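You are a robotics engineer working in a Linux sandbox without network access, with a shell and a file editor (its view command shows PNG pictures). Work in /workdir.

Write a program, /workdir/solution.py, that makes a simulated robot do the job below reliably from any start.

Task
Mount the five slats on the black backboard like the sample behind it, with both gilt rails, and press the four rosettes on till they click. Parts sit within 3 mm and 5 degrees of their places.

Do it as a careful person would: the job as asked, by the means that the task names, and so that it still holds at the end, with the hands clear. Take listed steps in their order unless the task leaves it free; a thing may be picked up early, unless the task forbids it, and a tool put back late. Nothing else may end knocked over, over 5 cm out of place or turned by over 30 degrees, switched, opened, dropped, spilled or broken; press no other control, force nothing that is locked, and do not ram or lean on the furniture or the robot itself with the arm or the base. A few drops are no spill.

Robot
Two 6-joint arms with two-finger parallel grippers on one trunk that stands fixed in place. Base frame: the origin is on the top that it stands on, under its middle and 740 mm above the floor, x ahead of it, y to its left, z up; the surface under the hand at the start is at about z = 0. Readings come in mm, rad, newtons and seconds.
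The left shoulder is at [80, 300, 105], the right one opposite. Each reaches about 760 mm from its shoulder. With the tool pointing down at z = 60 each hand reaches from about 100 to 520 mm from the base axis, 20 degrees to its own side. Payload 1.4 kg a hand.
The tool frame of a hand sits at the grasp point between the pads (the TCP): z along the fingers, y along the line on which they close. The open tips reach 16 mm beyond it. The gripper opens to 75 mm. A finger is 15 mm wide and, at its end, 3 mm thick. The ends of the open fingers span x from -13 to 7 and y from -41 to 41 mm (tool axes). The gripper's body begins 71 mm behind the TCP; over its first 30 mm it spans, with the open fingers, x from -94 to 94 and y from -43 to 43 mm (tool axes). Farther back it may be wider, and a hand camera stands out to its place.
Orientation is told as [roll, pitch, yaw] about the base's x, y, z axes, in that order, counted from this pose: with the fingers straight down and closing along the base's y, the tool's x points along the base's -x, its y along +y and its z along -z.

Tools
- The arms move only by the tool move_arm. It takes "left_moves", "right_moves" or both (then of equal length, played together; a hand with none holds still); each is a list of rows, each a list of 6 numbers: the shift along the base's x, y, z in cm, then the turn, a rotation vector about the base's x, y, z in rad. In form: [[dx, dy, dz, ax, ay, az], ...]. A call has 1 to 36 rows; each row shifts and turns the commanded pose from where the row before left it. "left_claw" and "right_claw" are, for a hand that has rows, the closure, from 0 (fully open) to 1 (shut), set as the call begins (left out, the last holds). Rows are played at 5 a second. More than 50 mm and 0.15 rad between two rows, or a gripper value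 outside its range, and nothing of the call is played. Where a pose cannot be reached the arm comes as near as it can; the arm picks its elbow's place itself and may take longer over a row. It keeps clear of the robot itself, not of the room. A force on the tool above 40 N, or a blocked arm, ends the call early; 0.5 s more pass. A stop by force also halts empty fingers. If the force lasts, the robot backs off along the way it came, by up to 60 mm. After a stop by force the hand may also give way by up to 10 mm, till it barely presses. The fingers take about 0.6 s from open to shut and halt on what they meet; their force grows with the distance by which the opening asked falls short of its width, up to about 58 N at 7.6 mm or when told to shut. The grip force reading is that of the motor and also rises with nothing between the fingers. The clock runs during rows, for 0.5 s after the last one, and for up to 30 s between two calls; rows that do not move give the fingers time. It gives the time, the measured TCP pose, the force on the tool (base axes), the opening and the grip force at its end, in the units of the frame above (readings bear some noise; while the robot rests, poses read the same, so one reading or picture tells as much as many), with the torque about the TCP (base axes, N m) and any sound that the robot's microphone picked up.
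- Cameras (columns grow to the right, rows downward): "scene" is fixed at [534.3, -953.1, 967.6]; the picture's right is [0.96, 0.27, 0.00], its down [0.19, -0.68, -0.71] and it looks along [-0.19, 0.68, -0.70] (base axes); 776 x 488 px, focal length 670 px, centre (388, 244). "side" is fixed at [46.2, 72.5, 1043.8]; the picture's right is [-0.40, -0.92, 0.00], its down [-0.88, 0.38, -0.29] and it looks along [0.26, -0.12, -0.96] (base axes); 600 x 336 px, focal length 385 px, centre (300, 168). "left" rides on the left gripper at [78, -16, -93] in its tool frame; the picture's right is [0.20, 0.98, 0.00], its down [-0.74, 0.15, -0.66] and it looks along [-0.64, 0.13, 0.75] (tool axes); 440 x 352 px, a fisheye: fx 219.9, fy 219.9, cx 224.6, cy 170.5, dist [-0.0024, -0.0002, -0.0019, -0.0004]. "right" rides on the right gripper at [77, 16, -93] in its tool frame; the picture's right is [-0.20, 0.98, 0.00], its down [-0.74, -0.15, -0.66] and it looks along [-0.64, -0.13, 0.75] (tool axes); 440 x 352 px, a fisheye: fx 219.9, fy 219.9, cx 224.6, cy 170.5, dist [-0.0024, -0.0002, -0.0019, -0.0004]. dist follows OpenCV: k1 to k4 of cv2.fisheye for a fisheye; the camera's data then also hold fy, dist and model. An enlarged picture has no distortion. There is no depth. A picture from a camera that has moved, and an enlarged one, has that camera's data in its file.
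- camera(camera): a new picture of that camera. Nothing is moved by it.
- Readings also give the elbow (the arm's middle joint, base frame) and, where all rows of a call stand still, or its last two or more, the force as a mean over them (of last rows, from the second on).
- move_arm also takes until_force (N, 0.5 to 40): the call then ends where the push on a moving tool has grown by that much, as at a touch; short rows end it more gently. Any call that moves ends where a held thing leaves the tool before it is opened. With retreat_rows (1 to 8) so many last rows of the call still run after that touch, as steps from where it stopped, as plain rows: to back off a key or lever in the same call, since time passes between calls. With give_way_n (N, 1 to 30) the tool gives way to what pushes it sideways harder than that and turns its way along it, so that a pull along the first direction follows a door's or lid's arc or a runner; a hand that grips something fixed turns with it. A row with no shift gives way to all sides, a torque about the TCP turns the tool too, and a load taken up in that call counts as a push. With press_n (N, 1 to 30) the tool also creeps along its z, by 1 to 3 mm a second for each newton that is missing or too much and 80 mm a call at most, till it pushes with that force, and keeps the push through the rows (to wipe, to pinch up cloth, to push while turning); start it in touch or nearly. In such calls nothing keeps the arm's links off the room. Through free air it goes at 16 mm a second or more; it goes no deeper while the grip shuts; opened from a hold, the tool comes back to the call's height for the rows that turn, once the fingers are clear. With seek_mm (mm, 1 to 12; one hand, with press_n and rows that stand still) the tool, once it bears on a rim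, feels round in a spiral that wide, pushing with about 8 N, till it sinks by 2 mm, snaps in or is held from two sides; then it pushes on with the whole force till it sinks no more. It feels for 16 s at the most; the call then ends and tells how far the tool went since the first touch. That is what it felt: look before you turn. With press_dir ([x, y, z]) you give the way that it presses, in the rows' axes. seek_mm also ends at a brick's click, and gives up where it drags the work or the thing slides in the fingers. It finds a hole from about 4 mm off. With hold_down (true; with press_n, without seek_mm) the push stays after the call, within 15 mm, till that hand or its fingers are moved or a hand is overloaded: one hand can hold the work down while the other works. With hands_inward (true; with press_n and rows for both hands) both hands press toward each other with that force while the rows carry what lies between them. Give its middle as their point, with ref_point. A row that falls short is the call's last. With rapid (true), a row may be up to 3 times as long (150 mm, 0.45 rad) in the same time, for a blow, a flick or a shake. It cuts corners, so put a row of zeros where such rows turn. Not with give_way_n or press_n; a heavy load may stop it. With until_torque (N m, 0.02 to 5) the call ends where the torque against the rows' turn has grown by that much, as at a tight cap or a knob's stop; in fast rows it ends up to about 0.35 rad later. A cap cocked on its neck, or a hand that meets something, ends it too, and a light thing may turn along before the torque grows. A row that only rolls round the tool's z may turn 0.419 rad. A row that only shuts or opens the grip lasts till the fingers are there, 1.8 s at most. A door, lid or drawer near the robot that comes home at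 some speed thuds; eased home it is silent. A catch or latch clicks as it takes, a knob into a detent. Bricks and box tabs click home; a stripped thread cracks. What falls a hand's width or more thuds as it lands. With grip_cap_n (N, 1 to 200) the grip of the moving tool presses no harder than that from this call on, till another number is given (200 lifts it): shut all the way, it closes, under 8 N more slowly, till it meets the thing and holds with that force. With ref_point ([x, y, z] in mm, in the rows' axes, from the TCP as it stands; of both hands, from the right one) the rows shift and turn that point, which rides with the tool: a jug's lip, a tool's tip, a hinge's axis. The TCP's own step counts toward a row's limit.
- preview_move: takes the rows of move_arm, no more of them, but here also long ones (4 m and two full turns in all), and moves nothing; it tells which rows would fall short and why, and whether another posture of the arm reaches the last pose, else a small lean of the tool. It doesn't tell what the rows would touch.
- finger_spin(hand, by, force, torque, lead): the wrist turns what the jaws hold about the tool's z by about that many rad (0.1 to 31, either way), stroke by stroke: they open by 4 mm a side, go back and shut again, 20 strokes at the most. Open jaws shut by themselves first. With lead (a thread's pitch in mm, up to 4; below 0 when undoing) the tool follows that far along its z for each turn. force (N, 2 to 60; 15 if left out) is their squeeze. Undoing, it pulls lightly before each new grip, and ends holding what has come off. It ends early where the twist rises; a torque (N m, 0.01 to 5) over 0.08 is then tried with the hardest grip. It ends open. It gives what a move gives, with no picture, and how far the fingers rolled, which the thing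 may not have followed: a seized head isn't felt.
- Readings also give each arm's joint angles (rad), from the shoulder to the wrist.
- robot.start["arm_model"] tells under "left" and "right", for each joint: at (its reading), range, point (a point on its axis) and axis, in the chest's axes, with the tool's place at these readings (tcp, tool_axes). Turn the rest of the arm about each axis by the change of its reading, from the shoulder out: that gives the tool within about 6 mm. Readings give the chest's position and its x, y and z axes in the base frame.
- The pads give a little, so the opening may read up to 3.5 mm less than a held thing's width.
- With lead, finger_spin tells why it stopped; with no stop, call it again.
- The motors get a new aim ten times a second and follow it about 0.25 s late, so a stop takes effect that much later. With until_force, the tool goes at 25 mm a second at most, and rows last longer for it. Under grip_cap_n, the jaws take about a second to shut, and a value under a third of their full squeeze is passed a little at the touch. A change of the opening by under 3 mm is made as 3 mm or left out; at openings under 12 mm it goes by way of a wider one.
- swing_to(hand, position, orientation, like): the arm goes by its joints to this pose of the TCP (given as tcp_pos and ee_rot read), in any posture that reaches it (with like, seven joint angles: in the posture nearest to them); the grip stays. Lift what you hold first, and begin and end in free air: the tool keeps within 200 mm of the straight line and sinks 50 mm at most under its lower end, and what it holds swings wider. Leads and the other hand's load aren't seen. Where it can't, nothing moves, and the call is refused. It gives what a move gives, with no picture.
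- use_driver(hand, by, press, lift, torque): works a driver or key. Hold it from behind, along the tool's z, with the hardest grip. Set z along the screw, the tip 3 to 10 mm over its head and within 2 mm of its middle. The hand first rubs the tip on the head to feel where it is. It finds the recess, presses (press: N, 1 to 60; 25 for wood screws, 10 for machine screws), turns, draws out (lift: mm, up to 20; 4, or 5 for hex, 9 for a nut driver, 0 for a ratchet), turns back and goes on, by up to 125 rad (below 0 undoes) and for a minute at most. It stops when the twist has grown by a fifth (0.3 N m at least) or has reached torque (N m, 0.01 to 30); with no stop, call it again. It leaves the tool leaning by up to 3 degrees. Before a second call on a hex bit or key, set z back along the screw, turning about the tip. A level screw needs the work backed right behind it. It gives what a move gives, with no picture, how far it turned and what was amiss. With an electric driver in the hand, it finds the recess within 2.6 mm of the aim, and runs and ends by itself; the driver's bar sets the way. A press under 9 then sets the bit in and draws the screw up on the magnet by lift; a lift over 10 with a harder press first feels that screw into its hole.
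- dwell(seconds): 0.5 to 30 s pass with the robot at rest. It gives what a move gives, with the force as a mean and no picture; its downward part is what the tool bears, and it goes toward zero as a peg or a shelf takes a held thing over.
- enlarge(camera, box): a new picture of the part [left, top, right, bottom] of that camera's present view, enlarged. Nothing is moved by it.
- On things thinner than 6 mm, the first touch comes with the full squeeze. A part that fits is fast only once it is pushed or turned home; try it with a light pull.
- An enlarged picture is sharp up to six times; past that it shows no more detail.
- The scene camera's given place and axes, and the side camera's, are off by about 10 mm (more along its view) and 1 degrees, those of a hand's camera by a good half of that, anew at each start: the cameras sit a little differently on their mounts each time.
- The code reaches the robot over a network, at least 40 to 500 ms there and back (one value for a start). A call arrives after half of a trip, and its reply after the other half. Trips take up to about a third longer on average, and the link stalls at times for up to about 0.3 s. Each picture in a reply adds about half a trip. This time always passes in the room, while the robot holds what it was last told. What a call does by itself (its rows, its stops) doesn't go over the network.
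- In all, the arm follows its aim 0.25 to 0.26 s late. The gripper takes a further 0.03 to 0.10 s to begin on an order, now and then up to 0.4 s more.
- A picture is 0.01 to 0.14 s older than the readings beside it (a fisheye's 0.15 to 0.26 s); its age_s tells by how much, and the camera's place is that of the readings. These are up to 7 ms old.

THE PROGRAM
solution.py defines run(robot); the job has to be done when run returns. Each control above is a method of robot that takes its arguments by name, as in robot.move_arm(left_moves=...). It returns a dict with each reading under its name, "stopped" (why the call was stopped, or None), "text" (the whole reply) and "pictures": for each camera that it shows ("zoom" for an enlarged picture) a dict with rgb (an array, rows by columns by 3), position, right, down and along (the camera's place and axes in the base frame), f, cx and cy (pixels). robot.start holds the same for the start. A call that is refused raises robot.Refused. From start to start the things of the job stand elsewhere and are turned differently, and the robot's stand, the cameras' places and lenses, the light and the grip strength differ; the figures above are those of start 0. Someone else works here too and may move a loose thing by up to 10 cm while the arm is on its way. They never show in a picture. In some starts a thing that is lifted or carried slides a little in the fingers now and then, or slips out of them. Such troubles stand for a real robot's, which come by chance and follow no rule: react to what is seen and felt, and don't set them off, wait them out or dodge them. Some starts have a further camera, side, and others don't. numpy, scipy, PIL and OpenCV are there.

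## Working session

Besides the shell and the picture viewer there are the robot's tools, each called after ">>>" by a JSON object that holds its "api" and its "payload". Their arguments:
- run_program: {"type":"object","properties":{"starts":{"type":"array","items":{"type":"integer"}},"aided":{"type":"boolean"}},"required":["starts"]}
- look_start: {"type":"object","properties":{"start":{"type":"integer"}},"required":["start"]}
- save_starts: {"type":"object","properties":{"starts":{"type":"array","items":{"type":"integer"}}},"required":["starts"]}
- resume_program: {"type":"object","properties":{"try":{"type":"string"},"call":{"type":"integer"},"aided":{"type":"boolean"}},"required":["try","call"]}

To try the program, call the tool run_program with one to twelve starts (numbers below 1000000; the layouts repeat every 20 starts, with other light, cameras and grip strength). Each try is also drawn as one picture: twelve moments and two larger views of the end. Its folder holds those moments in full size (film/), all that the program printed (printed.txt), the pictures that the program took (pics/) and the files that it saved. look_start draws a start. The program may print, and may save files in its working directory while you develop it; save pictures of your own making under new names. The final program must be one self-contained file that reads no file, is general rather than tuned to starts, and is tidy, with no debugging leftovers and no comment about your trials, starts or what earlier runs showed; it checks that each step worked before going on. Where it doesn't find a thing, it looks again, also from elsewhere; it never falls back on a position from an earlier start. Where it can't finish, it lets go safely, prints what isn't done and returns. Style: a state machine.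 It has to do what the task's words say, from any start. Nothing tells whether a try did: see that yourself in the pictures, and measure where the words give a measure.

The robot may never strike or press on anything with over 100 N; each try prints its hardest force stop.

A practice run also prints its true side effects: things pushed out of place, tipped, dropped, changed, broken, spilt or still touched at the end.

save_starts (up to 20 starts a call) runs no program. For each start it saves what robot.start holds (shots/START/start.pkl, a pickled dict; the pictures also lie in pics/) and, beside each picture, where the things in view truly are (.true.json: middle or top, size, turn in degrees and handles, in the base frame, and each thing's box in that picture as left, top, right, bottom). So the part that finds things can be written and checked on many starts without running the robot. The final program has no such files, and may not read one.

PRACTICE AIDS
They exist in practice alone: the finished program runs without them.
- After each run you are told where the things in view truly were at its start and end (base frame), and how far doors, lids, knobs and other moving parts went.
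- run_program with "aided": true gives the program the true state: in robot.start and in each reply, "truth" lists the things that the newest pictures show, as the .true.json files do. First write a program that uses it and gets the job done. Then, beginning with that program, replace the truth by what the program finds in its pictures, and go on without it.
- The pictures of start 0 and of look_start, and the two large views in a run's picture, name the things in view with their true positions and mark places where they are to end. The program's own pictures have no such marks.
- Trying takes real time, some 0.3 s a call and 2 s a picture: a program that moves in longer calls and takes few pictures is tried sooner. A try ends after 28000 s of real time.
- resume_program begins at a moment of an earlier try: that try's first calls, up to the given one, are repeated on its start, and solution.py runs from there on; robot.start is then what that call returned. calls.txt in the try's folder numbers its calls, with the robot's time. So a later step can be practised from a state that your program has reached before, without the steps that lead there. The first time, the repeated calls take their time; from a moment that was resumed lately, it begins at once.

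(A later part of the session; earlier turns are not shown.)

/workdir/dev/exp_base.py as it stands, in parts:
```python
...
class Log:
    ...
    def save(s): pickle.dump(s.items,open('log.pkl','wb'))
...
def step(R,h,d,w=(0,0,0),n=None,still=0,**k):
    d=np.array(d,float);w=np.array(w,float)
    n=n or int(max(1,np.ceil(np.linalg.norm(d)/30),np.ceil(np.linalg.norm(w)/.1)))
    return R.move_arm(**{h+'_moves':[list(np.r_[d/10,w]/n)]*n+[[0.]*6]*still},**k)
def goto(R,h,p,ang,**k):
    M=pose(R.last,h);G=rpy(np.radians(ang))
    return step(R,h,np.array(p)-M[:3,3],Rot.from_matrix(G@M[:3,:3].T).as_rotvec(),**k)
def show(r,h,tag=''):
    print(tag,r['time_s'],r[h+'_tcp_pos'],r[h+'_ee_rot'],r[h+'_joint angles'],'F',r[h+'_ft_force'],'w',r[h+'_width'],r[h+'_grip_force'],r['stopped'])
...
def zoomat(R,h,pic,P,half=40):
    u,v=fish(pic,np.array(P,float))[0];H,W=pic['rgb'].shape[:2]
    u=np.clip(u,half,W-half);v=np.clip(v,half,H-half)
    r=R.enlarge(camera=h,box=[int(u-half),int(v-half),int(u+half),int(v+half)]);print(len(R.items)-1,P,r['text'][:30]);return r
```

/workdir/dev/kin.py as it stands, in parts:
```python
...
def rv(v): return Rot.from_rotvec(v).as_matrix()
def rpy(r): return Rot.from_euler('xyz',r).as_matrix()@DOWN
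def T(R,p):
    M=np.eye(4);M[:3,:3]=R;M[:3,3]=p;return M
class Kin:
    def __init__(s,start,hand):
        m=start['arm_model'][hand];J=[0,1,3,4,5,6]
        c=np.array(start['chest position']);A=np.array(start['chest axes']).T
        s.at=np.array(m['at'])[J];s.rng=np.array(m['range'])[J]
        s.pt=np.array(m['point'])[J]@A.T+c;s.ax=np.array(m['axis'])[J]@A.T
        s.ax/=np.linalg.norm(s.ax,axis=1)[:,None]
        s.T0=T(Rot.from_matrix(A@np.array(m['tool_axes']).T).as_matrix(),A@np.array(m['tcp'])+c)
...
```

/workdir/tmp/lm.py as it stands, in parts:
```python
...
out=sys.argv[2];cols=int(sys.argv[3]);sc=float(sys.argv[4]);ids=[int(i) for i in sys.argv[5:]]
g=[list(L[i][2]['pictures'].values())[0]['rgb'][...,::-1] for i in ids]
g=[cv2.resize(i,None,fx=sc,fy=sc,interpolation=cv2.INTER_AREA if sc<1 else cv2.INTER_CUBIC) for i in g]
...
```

View /workdir/tmp/a.png

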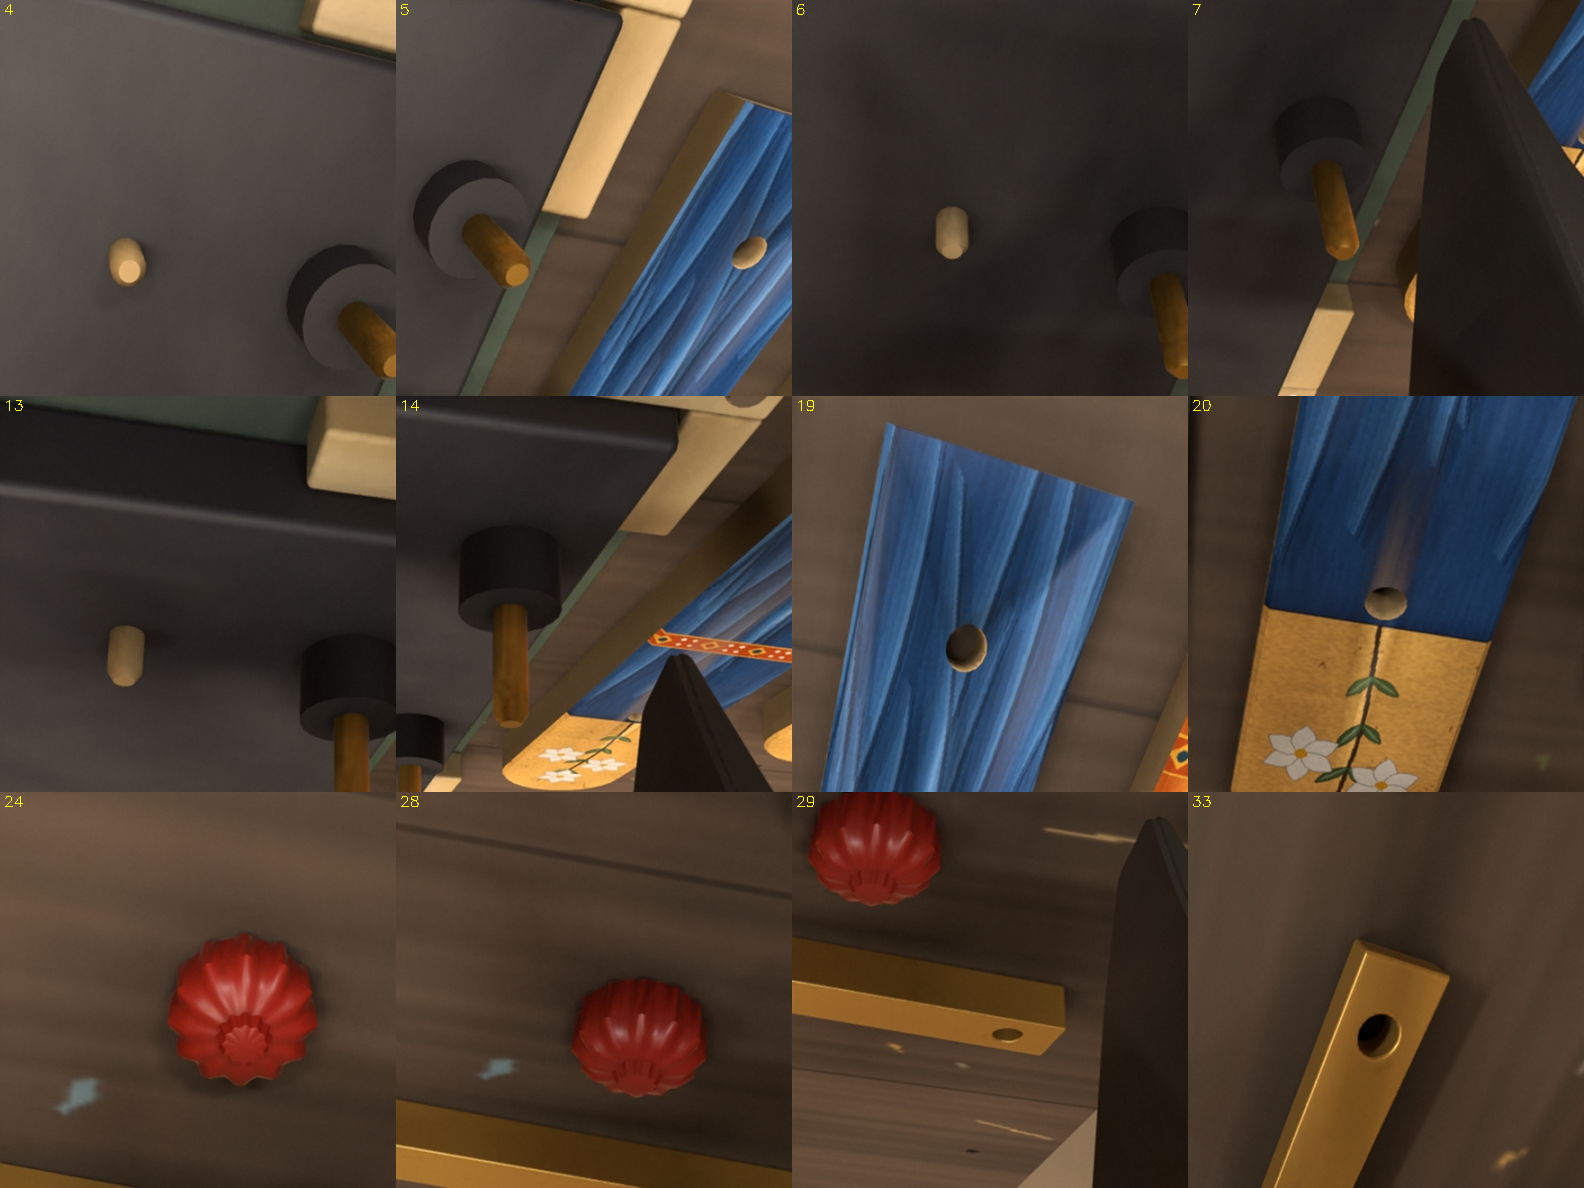

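View /workdir/tmp/b.png

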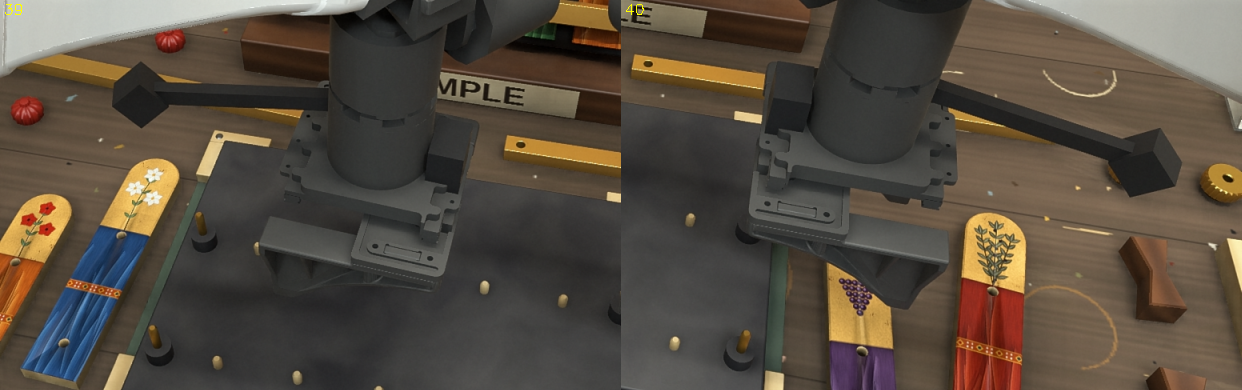

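```bash
cd /workdir; cat > dev/vis0.py <<'E'
import numpy as np,cv2,pickle,glob
from scipy.optimize import least_squares
from scipy.spatial.transform import Rotation as Rot
from scipy.ndimage import map_coordinates
from kin import *
np.set_printoptions(precision=2,suppress=True,linewidth=200)
def load(run): return pickle.load(open(glob.glob(f'/workdir/runs/{run}*/log.pkl')[0],'rb'))
def campose(p): return T(Rot.from_matrix(np.array([p['right'],p['down'],p['along']]).T).as_matrix(),p['position'])
def proj(p,C,P):
    q=(np.atleast_2d(P)-C[:3,3])@C[:3,:3]
    if 'dist' not in p: return np.c_[p['f']*q[:,0]/q[:,2]+p['cx'],p['f']*q[:,1]/q[:,2]+p['cy']]-OFF
    r=np.hypot(q[:,0],q[:,1]);t=np.arctan2(r,q[:,2]);k=p['dist']
    d=t*(1+k[0]*t**2+k[1]*t**4+k[2]*t**6+k[3]*t**8)/r
    return np.c_[p['f']*d*q[:,0]+p['cx'],p['fy']*d*q[:,1]+p['cy']]-OFF
OFF=0.5
def pert(C,x): return T(rv(x[3:6])@C[:3,:3],C[:3,3]+x[:3])
def sil(p,C,base,prof,n=24):
    """indices of silhouette samples: (ring, angle)"""
    a=np.linspace(0,2*np.pi,48,endpoint=False)
    zs=[];
    for (r0,z0),(r1,z1) in zip(prof[:-1],prof[1:]): pass
    P=np.concatenate([np.c_[r*np.cos(a),r*np.sin(a),np.full(len(a),z)] for r,z in prof])+base
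    uv=proj(p,C,P);h=cv2.convexHull(uv.astype('f4'),returnPoints=False).ravel()
    q=uv[h];seg=np.roll(q,-1,0)-q;L=np.linalg.norm(seg,axis=1);cum=np.r_[0,np.cumsum(L)]
    s=(np.arange(n)+.5)/n*cum[-1];i=np.searchsorted(cum,s)-1;f=(s-cum[i])/L[i]
    N=np.c_[seg[i,1],-seg[i,0]]/L[i,None];c=q.mean(0);N*=np.sign(((q[i]-c)*N).sum(1))[:,None]
    return h[i],np.roll(h,-1)[i],f,N
def silpts(base,prof,i0,i1,f):
    a=np.linspace(0,2*np.pi,48,endpoint=False)
    P=np.concatenate([np.c_[r*np.cos(a),r*np.sin(a),np.full(len(a),z)] for r,z in prof])+base
    return P[i0]*(1-f[:,None])+P[i1]*f[:,None]
def edge(ch,uv,N,rad,sign=-1):
    t=np.arange(-rad-1,rad+1.01,.25);Q=uv[:,None]+t[None,:,None]*N[:,None]
    v=map_coordinates(ch,[Q[...,1],Q[...,0]],order=1,mode='nearest')
    g=(v[:,8:]-v[:,:-8]);g=np.abs(g) if sign==0 else sign*g;t=t[4:-4]
    k=g.argmax(1);m=g.max(1);w=np.clip(g-.6*m[:,None],0,None)*(np.abs(t[None]-t[k][:,None])<2.1)
    off=(w*t).sum(1)/(w.sum(1)+1e-9)
    H,W=ch.shape;ok=(k>0)&(k<len(t)-1)&(uv[:,0]>3)&(uv[:,0]<W-4)&(uv[:,1]>3)&(uv[:,1]<H-4)
    return off,m*ok
def blobs(p):
    im=p['rgb'].astype('f4');w=cv2.GaussianBlur((im[...,0]-im[...,2])/(im[...,0]+im[...,2]+10),(0,0),.8)
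    n,lab,st,c=cv2.connectedComponentsWithStats((w>.15).astype('u1'))
    return np.array([c[i] for i in range(1,n) if 8<st[i,4]<400*(p['f']/220)**2]).reshape(-1,2)
E
cat > tmp/cal1.py <<'E'
import sys;sys.path.insert(0,'dev')
from vis0 import *
import vis0
def geom(g):
    pitch,xa,xb,py,rp,rt,hp,hc,Rp,Rt,Hc,xa2,xb2=g
    F=[([329+x,88+pitch*k,16],[(rp,0),(rp,hp-hc),(rt,hp)]) for x in (xa,xb) for k in (2,1,0,-1,-2)]
    F+=[([329+x,88+s*py,28],[(Rp,0),(Rp,25-Hc),(Rt,25)]) for x in (xa2,xb2) for s in(1,-1)]
    return [(np.array(b),p) for b,p in F]
g=np.array([54,10,-84,148,3,1.8,10,3,3,2,2.5,10,-84.])
def coarse(p,C):
    B=blobs(p);F=geom(g);P=np.array([b+[0,0,pr[-1][1]/2] for b,pr in F]);uv=proj(p,C,P)
    best=max(((np.exp(-np.linalg.norm(uv[:,None]+(b-u)-B[None],axis=2).min(1)**2/50).sum(),tuple(b-u)) for u in uv for b in B if np.linalg.norm(b-u)<25))
    uv=uv+best[1];x=np.zeros(6)
    for gate in (10,6,4):
        D=np.linalg.norm(uv[:,None]-B[None],axis=2);ok=D.min(1)<gate;m=B[D.argmin(1)]
        x=least_squares(lambda x:np.r_[(proj(p,pert(C,x),P[ok])-m[ok]).ravel(),x[:3]/10,x[3:]/.1],x,loss='soft_l1').x
        uv=proj(p,pert(C,x),P)
    return pert(C,x)
def meas(p,C,g,rad):
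    im=p['rgb'].astype('f4');ch=cv2.GaussianBlur(im[...,0]-.85*im[...,2],(0,0),.5);out=[]
    for j,(b,pr) in enumerate(geom(g)):
        if ((b-C[:3,3])@C[:3,2])<20: continue
        i0,i1,f,N=sil(p,C,b,pr);uv=proj(p,C,silpts(b,pr,i0,i1,f));o,m=edge(ch,uv,N,rad);ok=m>5
        if ok.sum()>=18: out.append((j,i0[ok],i1[ok],f[ok],N[ok],(uv+o[:,None]*N)[ok]))
    return out
def resid(p,C,F,M): return np.concatenate([((proj(p,C,silpts(*F[j],i0,i1,f))-m)*N).sum(1) for j,i0,i1,f,N,m in M]+[[]])
if __name__=='__main__':
    groups=[]
    for run,lim in (('003',25),('004',16)):
        for n,k,r in load(run)[1:lim]:
            if n=='camera': groups.append([r['pictures']['left']])
            if n=='enlarge': groups[-1].append(r['pictures']['zoom'])
    C0=[campose(G[0]) for G in groups];Cs=[coarse(G[0],C) for G,C in zip(groups,C0)]
    for it in range(6):
        M=[[meas(p,C,g,(2.5 if 'dist' in p else p['f']/220*(2 if it<2 else 1))) for p in G] for G,C in zip(groups,Cs)]
        def res(x):
            F=geom(g+np.r_[x[:3],0,x[4:13]]*(it>1))
            return np.concatenate([resid(p,pert(C,x[13+6*i:19+6*i]),F,m)*(.5 if 'dist' in p else 1) for i,(G,C) in enumerate(zip(groups,Cs)) for p,m in zip(G,M[i])]+[x[:13]/2,[100*x[1]]])
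        r=least_squares(res,np.zeros(13+6*len(Cs)),loss='cauchy',f_scale=.4,x_scale='jac',max_nfev=12);x=r.x
        g=g+np.r_[x[:3],0,x[4:13]]*(it>1);Cs=[pert(C,x[13+6*i:19+6*i]) for i,C in enumerate(Cs)]
        print(g,np.median(np.abs(r.fun)))
    for G,C,c0,m in zip(groups,Cs,C0,M):
        print(c0[:3,3],C[:3,3]-c0[:3,3],np.degrees(Rot.from_matrix(C[:3,:3]@c0[:3,:3].T).as_rotvec()),[(len(mm),round(float(np.median(np.abs(resid(p,C,geom(g),mm)))),2)) for p,mm in zip(G,m) if mm])
    pickle.dump((groups,Cs,g),open('tmp/cal1.pkl','wb'))
E
time python3 tmp/cal1.py
```

```text
[ 54.   10.  -84.  148.    3.    1.8  10.    3.    3.    2.    2.5  10.  -84. ] 0.27967027217487006
[ 54.   10.  -84.  148.    3.    1.8  10.    3.    3.    2.    2.5  10.  -84. ] 0.2849436920487851
[ 53.94  10.   -84.56 148.     2.84   1.95   8.72   2.08   2.9    0.1    7.55  10.11 -84.59] 0.1305110670663302
[ 53.91  10.   -84.75 148.     2.78   2.01   8.54   1.95   2.9    0.12   7.44  10.12 -84.73] 0.13162553612168867
[ 53.91  10.   -84.79 148.     2.77   2.04   8.49   1.96   2.9   -0.04   7.4   10.14 -84.77] 0.13410794773524692
[ 53.91  10.   -84.79 148.     2.76   2.06   8.45   1.97   2.9    0.39   7.33  10.14 -84.76] 0.1336424117359209
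[306.1 200.  237.3] [-0.28 -0.63  1.88] [ 2.14  2.86 -1.2 ] [(6, 0.28), (4, 0.22)]
[287.7 136.9 230.6] [-2.42  0.74 -0.11] [ 2.54  1.61 -1.29] [(8, 0.28), (8, 0.11)]
[220.  115.6 174.9] [-3.82  3.35 -1.49] [ 2.91  1.2  -1.22] [(11, 0.22), (6, 0.12)]
[221.5  13.9 174.6] [-3.26  4.43 -4.32] [ 3.51  0.39 -1.19] [(13, 0.24), (7, 0.15)]
[174.1  62.7 211.8] [-3.81  3.9  -4.72] [ 3.41  0.37 -1.39] [(11, 0.26), (8, 0.1)]
[261.1 142.4 215.1] [-2.64  4.3   2.09] [ 3.3   1.01 -1.37] [(10, 0.28), (7, 0.09)]
[285.4 197.2 213.6] [0.6  5.68 4.34] [ 3.88  0.8  -1.17] [(11, 0.36), (9, 0.19)]
[222.2 143.4 192.9] [-5.31  1.73 -1.21] [ 2.94  1.4  -1.4 ] [(12, 0.26), (7, 0.11)]
[212.5 172.8 165.4] [-4.79  2.17  0.13] [ 2.74  1.65 -1.14] [(10, 0.22), (1, 0.64), (1, 0.56), (1, 1.28), (1, 0.71), (1, 1.08)]
[ 95.7 183.  115. ] [-4.38  8.25 -8.46] [ 3.79  0.86 -0.75] [(10, 0.24), (1, 1.56), (1, 0.23)]
real	1m7.012s
user	1m13.909s
sys	0m0.287s
```

```bash
cd /workdir; python3 - <<'E'
import pickle,numpy as np,cv2,sys
sys.path.insert(0,'dev')
from vis0 import *
o=[]
for s in range(20):
    d=pickle.load(open(f'shots/{s}/start.pkl','rb'))
    p=d['pictures']['left'];M=T(rpy(d['left_ee_rot']),d['left_tcp_pos']);X=np.linalg.inv(M)@campose(p)
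    if s<6: print(s,X[:3,3],X[:3,2],p['f'],p['cx'],p['cy'],p['dist'],p['rgb'].shape,d['left_tcp_pos'])
    im=p['rgb'][100:260,60:380].copy()
    for u in proj(p,X,np.array([[0,37.5,16],[0,-37.5,16.]])): cv2.circle(im,(int(u[0]-60),int(u[1]-100)),2,(0,255,0),-1)
    o.append(im)
o=np.vstack([np.hstack(o[i:i+5]) for i in range(0,20,5)]);cv2.imwrite('tmp/a.png',o[...,::-1])
E
```

```text
0 [ 77.7  -16.36 -93.83] [-0.64  0.13  0.75] 219.9 224.6 170.5 [-0. -0. -0. -0.] (352, 440, 3) [398.1, 296.0, 127.7]
1 [ 78.03 -15.5  -93.73] [-0.64  0.13  0.76] 219.9 224.6 170.5 [-0. -0. -0. -0.] (352, 440, 3) [397.6, 296.3, 112.2]
2 [ 77.29 -15.96 -93.66] [-0.64  0.13  0.75] 219.9 224.6 170.5 [-0. -0. -0. -0.] (352, 440, 3) [397.6, 296.4, 103.9]
3 [ 77.93 -16.76 -93.66] [-0.64  0.13  0.75] 219.9 224.6 170.5 [-0. -0. -0. -0.] (352, 440, 3) [399.2, 296.4, 112.0]
4 [ 77.19 -15.37 -93.82] [-0.64  0.13  0.76] 219.9 224.6 170.5 [-0. -0. -0. -0.] (352, 440, 3) [397.2, 296.1, 112.4]
5 [ 77.61 -16.36 -93.56] [-0.64  0.13  0.75] 219.9 224.6 170.5 [-0. -0. -0. -0.] (352, 440, 3) [398.0, 296.0, 112.2]
```

View /workdir/tmp/a.png

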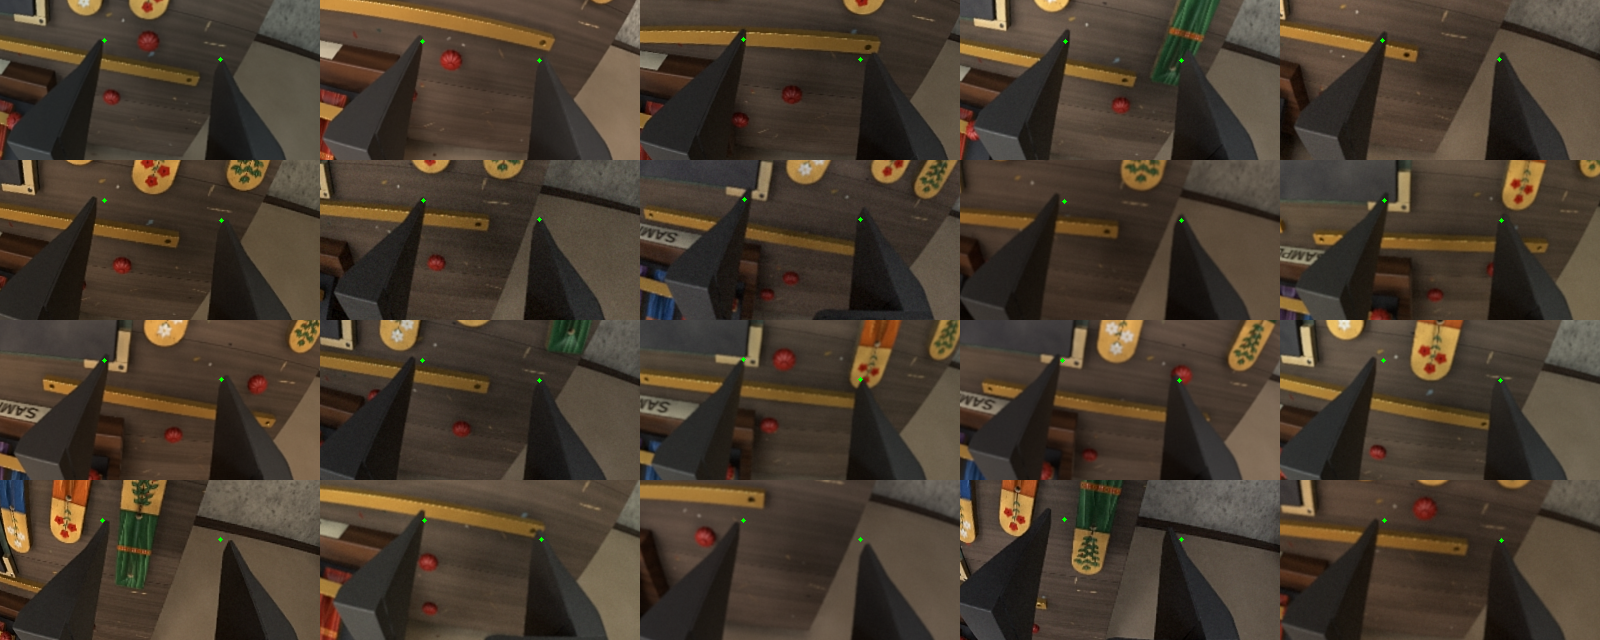

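```bash
cd /workdir; cat > tmp/cal2.py <<'E'
import sys;sys.path.insert(0,'dev');sys.path.insert(0,'tmp')
from vis0 import *
import vis0,cal1
from scipy.sparse import lil_matrix
def geom(g):
    pitch,xa,xb,py,rp,rt,hp,hc,Rp,Rt,Hc,z0,z1=g[:13]
    F=[([329+x,88+pitch*k,16],[(rp,0),(rp,hp-hc),(rt,hp)]) for x in (xa,xb) for k in (2,1,0,-1,-2)]
    F+=[([329+x,88+s*py,16],[(Rp,z0),(Rp,z1-Hc),(Rt,z1)]) for x in (xa,xb) for s in(1,-1)]
    return [(np.array(b),p) for b,p in F]
cal1.geom=geom
groups,Cs,_=pickle.load(open('tmp/cal1.pkl','rb'))
g=np.array([54,10,-85,148,2.8,1.8,9,2.5,3,2,2.5,12,34,0,0.])
K=15
def sh(p,g):
    if 'dist' in p: p=dict(p,cx=p['cx']+g[13],cy=p['cy']+g[14])
    return p
for it in range(5):
    M=[[cal1.meas(sh(p,g),C,g,(2 if 'dist' in p else p['f']/220*(2 if it<2 else 1))) for p in G] for G,C in zip(groups,Cs)]
    def rg(i,gg,x):
        F=geom(gg);C=pert(Cs[i],x)
        return np.concatenate([cal1.resid(sh(p,gg),C,F,m) for p,m in zip(groups[i],M[i])])
    for inner in range(3):
        H=np.zeros((K+6*len(Cs),)*2);b=np.zeros(len(H));A=[]
        for i in range(len(Cs)):
            r=rg(i,g,np.zeros(6));J=np.zeros((len(r),len(H)));A.append(r)
            for k in range(K):
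                if k not in(1,3): J[:,k]=(rg(i,g+1e-3*np.eye(K)[k],np.zeros(6))-r)/1e-3
            for k in range(6): J[:,K+6*i+k]=(rg(i,g,1e-5*np.eye(6)[k])-r)/1e-5
            w=1/(1+(r/.4)**2);H+=J.T@(w[:,None]*J);b+=J.T@(w*r)
        x=-np.linalg.solve(H+1e-2*np.eye(len(H)),b);g=g+x[:K];Cs=[pert(C,x[K+6*i:K+6*i+6]) for i,C in enumerate(Cs)]
    print(g,np.median(np.abs(np.concatenate(A))))
for G,C,m in zip(groups,Cs,M):
    c0=campose(G[0]);print(c0[:3,3],C[:3,3]-c0[:3,3],np.degrees(Rot.from_matrix(C[:3,:3]@c0[:3,:3].T).as_rotvec()),[(len(mm),round(float(np.median(np.abs(cal1.resid(sh(p,g),C,geom(g),mm)))),2)) for p,mm in zip(G,m) if mm])
pickle.dump((groups,Cs,g),open('tmp/cal2.pkl','wb'))
E
time python3 tmp/cal2.py
```

```text
[ 53.96  10.   -84.86 148.     2.74   1.92   8.6    2.09   2.86   1.88   2.71  12.07  32.73  -0.19  -0.05] 0.21694427169159464
[ 53.94  10.   -84.82 148.     2.74   2.01   8.4    1.94   2.86   1.85   3.01  11.93  32.56  -0.2   -0.07] 0.22047829535251523
[ 53.94  10.   -84.81 148.     2.74   2.03   8.36   1.97   2.87   1.89   3.24  11.94  32.39  -0.21  -0.07] 0.1991571923433215
[ 53.93  10.   -84.81 148.     2.75   2.04   8.32   1.99   2.88   1.95   3.18  12.06  32.16  -0.21  -0.07] 0.19820965759788386
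[ 53.94  10.   -84.81 148.     2.75   2.08   8.26   1.95   2.88   1.99   3.16  12.16  32.02  -0.2   -0.07] 0.19805936563190538
[306.1 200.  237.3] [-2.4   0.46  0.84] [ 1.87  2.27 -1.26] [(6, 0.29), (4, 0.22)]
[287.7 136.9 230.6] [-2.89  0.68 -0.18] [ 2.57  1.49 -1.3 ] [(8, 0.24), (8, 0.13)]
[220.  115.6 174.9] [-3.79  3.49 -1.42] [ 2.87  1.24 -1.25] [(11, 0.18), (6, 0.15)]
[221.5  13.9 174.6] [-3.35  4.54 -4.37] [ 3.46  0.36 -1.21] [(13, 0.22), (7, 0.18)]
[174.1  62.7 211.8] [-3.69  4.   -4.64] [ 3.39  0.42 -1.42] [(11, 0.24), (8, 0.12)]
[261.1 142.4 215.1] [-2.62  4.5   2.04] [ 3.25  1.02 -1.38] [(10, 0.25), (7, 0.1)]
[285.4 197.2 213.6] [0.3  5.88 4.14] [ 3.84  0.72 -1.16] [(11, 0.27), (9, 0.18)]
[222.2 143.4 192.9] [-5.37  2.03 -1.22] [ 2.86  1.39 -1.44] [(12, 0.22), (7, 0.13)]
[212.5 172.8 165.4] [-4.3   2.91  0.28] [ 2.52  1.86 -1.24] [(10, 0.23), (2, 0.89), (1, 0.75), (1, 1.65), (1, 1.4), (1, 0.99)]
[ 95.7 183.  115. ] [-4.49  8.64 -8.71] [ 3.7   0.85 -0.86] [(10, 0.23), (1, 1.59), (1, 0.29)]
real	0m4.875s
user	0m8.996s
sys	0m0.081s
```

```bash
cd /workdir; cat > tmp/ov.py <<'E'
import sys;sys.path.insert(0,'dev');sys.path.insert(0,'tmp')
from vis0 import *
src=open('tmp/cal2.py').read();exec(src[src.index('def geom'):src.index('cal1.geom')])
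groups,Cs,g=pickle.load(open('tmp/cal2.pkl','rb'))
out=[]
for gi,pi,j in [(8,1,5),(8,2,12),(8,3,0),(8,4,10),(8,5,6),(9,1,5),(9,2,12),(8,0,12)]:
    p=groups[gi][pi];C=Cs[gi];b,pr=geom(g)[j];print(campose(p)[:3,3],p['f'],p['cx'],p['cy'])
    c=proj(p,C,b+[0,0,(pr[0][1]+pr[-1][1])/2])[0];h=int(p['f']/220*(8 if j<10 else 20));s=380/(2*h)
    A=np.array([[s,0,190-s*c[0]],[0,s,190-s*c[1]]]);im=cv2.warpAffine(p['rgb'],A,(380,380),flags=cv2.INTER_CUBIC)
    im=np.clip(im*1.6,0,255).astype('u1')
    a=np.linspace(0,2*np.pi,24,endpoint=False)
    for r,z in pr+([(9,12),(9,0)] if j>=10 else []):
        for u in proj(p,C,np.c_[r*np.cos(a),r*np.sin(a),a*0+z]+b): cv2.circle(im,tuple(np.round((A@np.r_[u,1])).astype(int)),1,(0,255,0),-1)
    out.append(im)
cv2.imwrite('tmp/a.png',np.vstack([np.hstack(out[:4]),np.hstack(out[4:])])[...,::-1])
E
python3 tmp/ov.py
```

```text
[212.5 172.8 165.4] 875.2 99.7 708.8
[212.5 172.8 165.4] 832.7 -188.7 593.6
[212.5 172.8 165.4] 1179.9 245.5 222.6
[212.5 172.8 165.4] 1119.1 -7.5 100.5
[212.4 172.8 165.3] 737.2 471.0 719.5
[ 95.7 183.  115. ] 1114.1 256.3 488.3
[ 95.7 183.  114.9] 1114.1 -7.5 366.8
[212.5 172.8 165.4] 219.9 224.6 170.5
```

View /workdir/tmp/a.png

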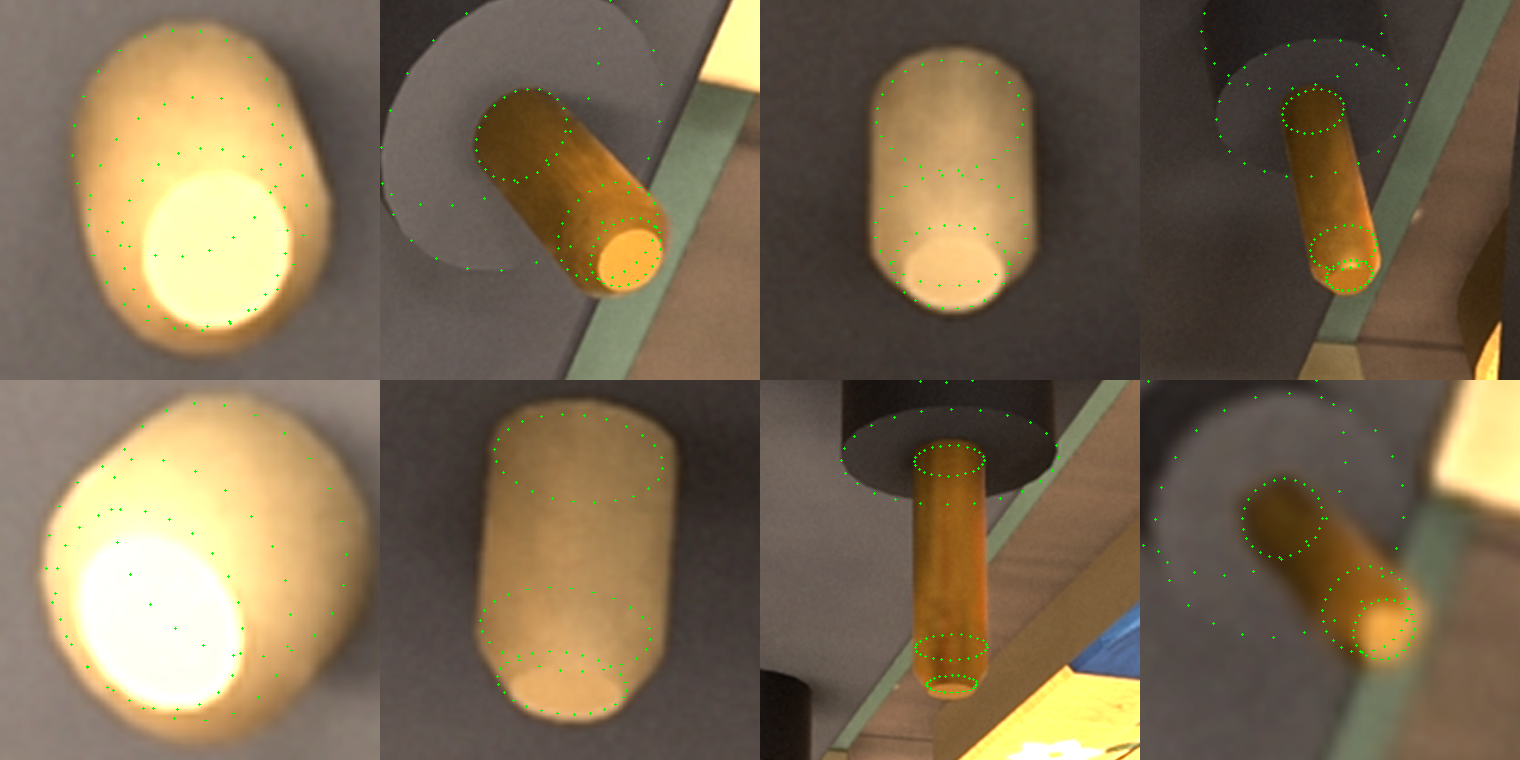

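```bash
cd /workdir; cat > tmp/step.py <<'E'
import sys;sys.path.insert(0,'dev');sys.path.insert(0,'tmp')
from vis0 import *
import cal1
src=open('tmp/cal2.py').read();exec(src[src.index('def geom'):src.index('groups,Cs,_')])
g=np.array([54,10,-85,148,2.9,1.8,8.8,2.5,2.9,1.8,2.5,12,32.8,0,0.])
L=load('003');prev=None;ref=None
for i,(n,k,r) in enumerate(L):
    if n=='move_arm': last=r;cmd=k['left_moves'][0]
    if n=='camera' and i>27:
        p=r['pictures']['left'];c0=campose(p)
        C=cal1.coarse(p,c0) if prev is None else c0@prev
        for it in range(3):
            m=cal1.meas(p,C,g,2);F=geom(g)
            C=pert(C,least_squares(lambda x:cal1.resid(p,pert(C,x),F,m),np.zeros(6),loss='cauchy',f_scale=.4,x_scale='jac').x)
        prev=np.linalg.inv(c0)@C
        M=T(rpy(last['left_ee_rot']),last['left_tcp_pos'])
        if ref is None: ref=np.linalg.inv(c0)@M
        a=C@ref;b=c0@ref
        print(np.array(cmd)*[10,10,10,1e3,1e3,1e3]//1,b[:3,3].round(1),(a[:3,3]-b[:3,3]),np.degrees(Rot.from_matrix(C[:3,:3]@c0[:3,:3].T).as_rotvec()),len(m))
E
time python3 tmp/step.py | cut -c1-130
```

```text
[0. 1. 0. 0. 0. 0.] [299.3 130.9  61.9] [-5.83  7.4  -1.78] [ 3.06  1.21 -1.2 ] 10
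[0. 1. 0. 0. 0. 0.] [300.  131.7  61.9] [-6.51  6.46 -1.68] [ 3.15  1.15 -1.29] 10
[0. 1. 0. 0. 0. 0.] [300.2 132.   61.9] [-6.64  6.26 -1.79] [ 3.1   1.18 -1.36] 10
[0. 1. 0. 0. 0. 0.] [300.5 133.1  61.8] [-6.59  6.03 -1.72] [ 3.06  1.11 -1.38] 9
[0. 1. 0. 0. 0. 0.] [300.5 134.   61.5] [-6.78  5.86 -1.81] [ 3.13  1.16 -1.41] 11
[0. 1. 0. 0. 0. 0.] [300.9 135.   61.6] [-6.58  6.17 -2.16] [ 2.92  1.25 -1.45] 10
[ 0. -1.  0.  0.  0.  0.] [300.7 134.7  61.5] [-6.34  6.51 -2.06] [ 2.89  1.32 -1.4 ] 10
[ 0. -1.  0.  0.  0.  0.] [300.7 134.7  61.5] [-6.37  6.51 -2.07] [ 2.9   1.26 -1.4 ] 10
[ 0. -1.  0.  0.  0.  0.] [300.5 134.   61.5] [-6.19  7.15 -2.07] [ 2.91  1.26 -1.27] 10
[ 0. -1.  0.  0.  0.  0.] [300.3 133.2  61.4] [-6.04  7.63 -2.  ] [ 2.93  1.31 -1.2 ] 10
[ 0. -1.  0.  0.  0.  0.] [299.9 132.1  61. ] [-6.04  7.51 -1.77] [ 3.12  1.18 -1.14] 10
[ 0. -1.  0.  0.  0.  0.] [300.1 131.5  60.3] [-5.93  7.52 -1.56] [ 3.13  1.16 -1.17] 9
[ 0. -1.  0.  0.  0.  0.] [300.1 130.3  60.7] [-5.84  7.52 -1.69] [ 3.09  1.17 -1.14] 9
[ 0. -1.  0.  0.  0.  0.] [300.4 128.8  60.5] [-5.71  7.14 -1.89] [ 3.11  1.16 -1.15] 10
[1. 0. 0. 0. 0. 0.] [301.1 127.9  60.9] [-5.73  7.68 -2.02] [ 2.99  1.16 -1.2 ] 10
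[1. 0. 0. 0. 0. 0.] [302.6 128.4  60.6] [-6.4   6.49 -1.98] [ 3.07  1.15 -1.26] 10
[1. 0. 0. 0. 0. 0.] [303.6 127.6  60.9] [-6.14  6.58 -1.93] [ 3.04  1.18 -1.27] 10
[1. 0. 0. 0. 0. 0.] [304.5 127.3  61.2] [-6.22  6.26 -1.95] [ 3.1   1.06 -1.28] 10
[1. 0. 0. 0. 0. 0.] [305.9 126.5  60.5] [-6.33  6.19 -1.63] [ 3.07  1.06 -1.34] 10
[1. 0. 0. 0. 0. 0.] [307.3 126.3  60.9] [-6.39  6.14 -1.81] [ 3.05  1.08 -1.35] 10
[-1.  0.  0.  0.  0.  0.] [307.4 126.3  60.9] [-6.48  6.23 -1.8 ] [ 3.07  1.09 -1.34] 10
[-1.  0.  0.  0.  0.  0.] [306.8 126.6  60.6] [-6.41  6.24 -1.89] [ 3.09  1.15 -1.34] 10
[-1.  0.  0.  0.  0.  0.] [305.7 126.9  60.1] [-6.16  6.51 -2.03] [ 3.04  1.15 -1.32] 10
[-1.  0.  0.  0.  0.  0.] [305.2 127.1  60. ] [-6.21  6.43 -1.93] [ 3.12  1.07 -1.29] 9
[-1.  0.  0.  0.  0.  0.] [303.1 127.7  59.5] [-5.9   7.03 -1.89] [ 3.08  1.14 -1.24] 9
[-1.  0.  0.  0.  0.  0.] [302.  127.7  59.5] [-5.76  7.7  -2.07] [ 3.03  1.13 -1.21] 9
[-1.  0.  0.  0.  0.  0.] [301.4 128.3  59.4] [-5.82  7.28 -1.85] [ 3.01  1.09 -1.21] 9
[-1.  0.  0.  0.  0.  0.] [300.4 128.6  59.5] [-5.97  7.1  -2.13] [ 3.09  1.09 -1.2 ] 9
[0. 0. 1. 0. 0. 0.] [300.3 128.6  59.6] [-5.89  6.96 -2.1 ] [ 3.13  1.04 -1.16] 9
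[0. 0. 1. 0. 0. 0.] [300.2 128.7  60.1] [-5.56  6.91 -2.09] [ 3.04  1.19 -1.2 ] 11
[0. 0. 1. 0. 0. 0.] [300.2 128.6  60.6] [-5.48  6.97 -2.16] [ 3.    1.14 -1.21] 10
[0. 0. 1. 0. 0. 0.] [299.7 128.4  61.4] [-5.22  7.21 -2.03] [ 3.03  1.11 -1.2 ] 10
[0. 0. 1. 0. 0. 0.] [299.4 128.7  62.1] [-5.42  7.19 -2.28] [ 2.95  1.09 -1.21] 11
[0. 0. 1. 0. 0. 0.] [299.5 129.   63.4] [-5.64  6.75 -2.31] [ 3.03  0.99 -1.21] 11
[ 0.  0. -1.  0.  0.  0.] [299.8 129.1  63.4] [-5.87  6.64 -2.14] [ 3.06  1.08 -1.22] 11
[ 0.  0. -1.  0.  0.  0.] [299.6 128.8  63.3] [-5.8   6.93 -2.17] [ 3.06  1.14 -1.2 ] 11
[ 0.  0. -1.  0.  0.  0.] [300.  128.8  63.2] [-6.14  6.85 -1.98] [ 3.1   1.12 -1.2 ] 11
[ 0.  0. -1.  0.  0.  0.] [299.  128.5  62.6] [-5.56  7.35 -1.84] [ 3.09  1.21 -1.21] 11
[ 0.  0. -1.  0.  0.  0.] [299.8 127.6  62.6] [-5.78  7.92 -2.19] [ 3.04  1.15 -1.18] 10
[ 0.  0. -1.  0.  0.  0.] [299.5 128.1  61.8] [-5.86  7.55 -2.01] [ 3.12  1.11 -1.22] 10
[ 0.  0. -1.  0.  0.  0.] [299.8 128.3  60.7] [-6.09  7.1  -1.63] [ 3.21  1.21 -1.18] 10
[ 0.  0. -1.  0.  0.  0.] [299.8 128.3  60.6] [-6.09  7.12 -1.7 ] [ 3.17  1.22 -1.19] 11
[0. 0. 0. 0. 0. 5.] [299.2 127.9  59.5] [-5.77  7.48 -1.87] [ 3.08  1.19 -1.17] 10
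[0. 0. 0. 0. 0. 5.] [299.2 127.9  59.5] [-5.79  7.45 -1.87] [ 3.1   1.22 -1.17] 10
[0. 0. 0. 0. 0. 5.] [299.2 127.8  58.5] [-6.02  6.72 -1.81] [ 3.13  1.05 -1.33] 10
[0. 0. 0. 0. 0. 5.] [299.2 127.8  58.5] [-6.03  6.73 -1.81] [ 3.12  1.04 -1.33] 10
[0. 0. 0. 0. 0. 5.] [299.  127.6  58.7] [-5.86  6.48 -1.9 ] [ 3.13  1.   -1.24] 9
[0. 0. 0. 0. 0. 5.] [299.1 127.5  58.7] [-5.87  6.44 -2.03] [ 3.09  1.13 -1.3 ] 9
[ 0.  0.  0.  0.  0. -5.] [299.1 127.5  58.7] [-5.9   6.44 -2.01] [ 3.09  1.1  -1.29] 9
[ 0.  0.  0.  0.  0. -5.] [299.1 127.5  58.7] [-5.89  6.48 -2.06] [ 3.06  1.09 -1.27] 9
[ 0.  0.  0.  0.  0. -5.] [299.  127.4  58.6] [-5.88  6.72 -1.87] [ 3.14  1.03 -1.2 ] 9
[ 0.  0.  0.  0.  0. -5.] [298.9 127.5  58.5] [-5.69  6.87 -1.84] [ 3.04  1.06 -1.18] 10
[ 0.  0.  0.  0.  0. -5.] [299.1 127.6  58.6] [-5.92  6.98 -1.86] [ 3.07  1.06 -1.19] 9
[ 0.  0.  0.  0.  0. -5.] [299.  127.8  58.5] [-5.72  6.89 -1.85] [ 3.06  1.12 -1.18] 10
[ 0.  0.  0.  0.  0. -5.] [298.9 127.8  58.5] [-5.56  7.13 -1.82] [ 3.07  1.16 -1.18] 10
[ 0.  0.  0.  0.  0. -5.] [298.8 127.7  58.6] [-5.62  7.23 -1.85] [ 3.14  1.07 -1.15] 11
real	0m7.363s
user	0m7.395s
sys	0m0.095s
```

```bash
cd /workdir; cat > tmp/e3.py <<'E'
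def rows(R,h,ds,**k): return R.move_arm(**{h+'_moves':[[float(a) for a in np.r_[np.array(d[:3])/10,d[3:]]] for d in ds]},**k)
def run(robot):
    R=Log(robot);rng=np.random.default_rng(0)
    try:
        for h,s in (('left',1),('right',-1)):
            cy=-62
            P=[([300,cy+s*130,120],[0,-5,0]),([280,cy+s*60,110],[0,-5,0]),([300,cy,60],[0,-10,0]),([290,cy+s*110,60],[0,0,0]),([330,cy+s*90,110],[0,-20,0]),([290,cy+s*70,100],[15,-5,0]),([290,cy+s*70,100],[-15,-5,0]),([300,cy+s*60,100],[0,-10,30*s]),([300,cy+s*60,100],[0,-10,-45*s]),([280,cy+s*30,90],[0,-10,-90*s]),([330,cy+s*60,70],[0,-25,-90*s]),([250,cy+s*60,90],[0,0,-20*s]),([300,cy+s*54,55],[0,-5,0])]
            for p,a in P:
                r=goto(R,h,p,a,still=2);show(r,h,str(p)+str(a));R.camera(camera=h)
            cur=np.zeros(6)
            for mode in ('plain','dither','uni'):
                for i in range(7):
                    t=np.r_[rng.uniform(-1.5,1.5,3),0,0,rng.uniform(-.008,.008)];d=t-cur;cur=t;Z=np.zeros(6)
                    if mode=='plain': ds=[d,Z,Z]
                    if mode=='dither':
                        ds=[d];v=np.array([1,1*s,.8,.002,.002,.005*s]);a0=0
                        for a in (3.5,-2.8,2.2,-1.7,1.3,-.9,.5,0): ds+=[(a-a0)*v,Z];a0=a
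                        ds+=[Z]
                    if mode=='uni':
                        v=np.array([4,4*s,8,0,0,.0]);ds=[d+v,Z]+[-v/4]*4+[Z,Z]
                    r=rows(R,h,ds);R.items[-1][1]['tag']=(mode,t);R.camera(camera=h)
            goto(R,h,[330,s*200,120],[0,-5,0],still=2)
            goto(R,h,[400,s*300,120],[0,-40,20*s],still=2)
            for c in (0,.47,.75,1):
                r=step(R,h,(0,0,0),still=4,**{h+'_claw':c});show(r,h);R.camera(camera=h);R.enlarge(camera=h,box=[120,110,340,300])
            step(R,h,(0,0,0),still=3,**{h+'_claw':0})
        goto(R,'left',[300,60,130],[0,0,0],still=2,left_claw=.47)
        r=goto(R,'right',[290,-80,170],[0,-65,90],still=2);show(r,'right');p=R.camera(camera='right')['pictures']['right']
        zoomat(R,'right',p,[300,60,165],60)
        r=goto(R,'left',[300,60,130],[0,0,-90],still=2);zoomat(R,'right',p,[300,60,165],60)
    finally: R.save()
E
cat dev/kin.py dev/exp_base.py tmp/e3.py > solution.py
```

```text
(no output)
```

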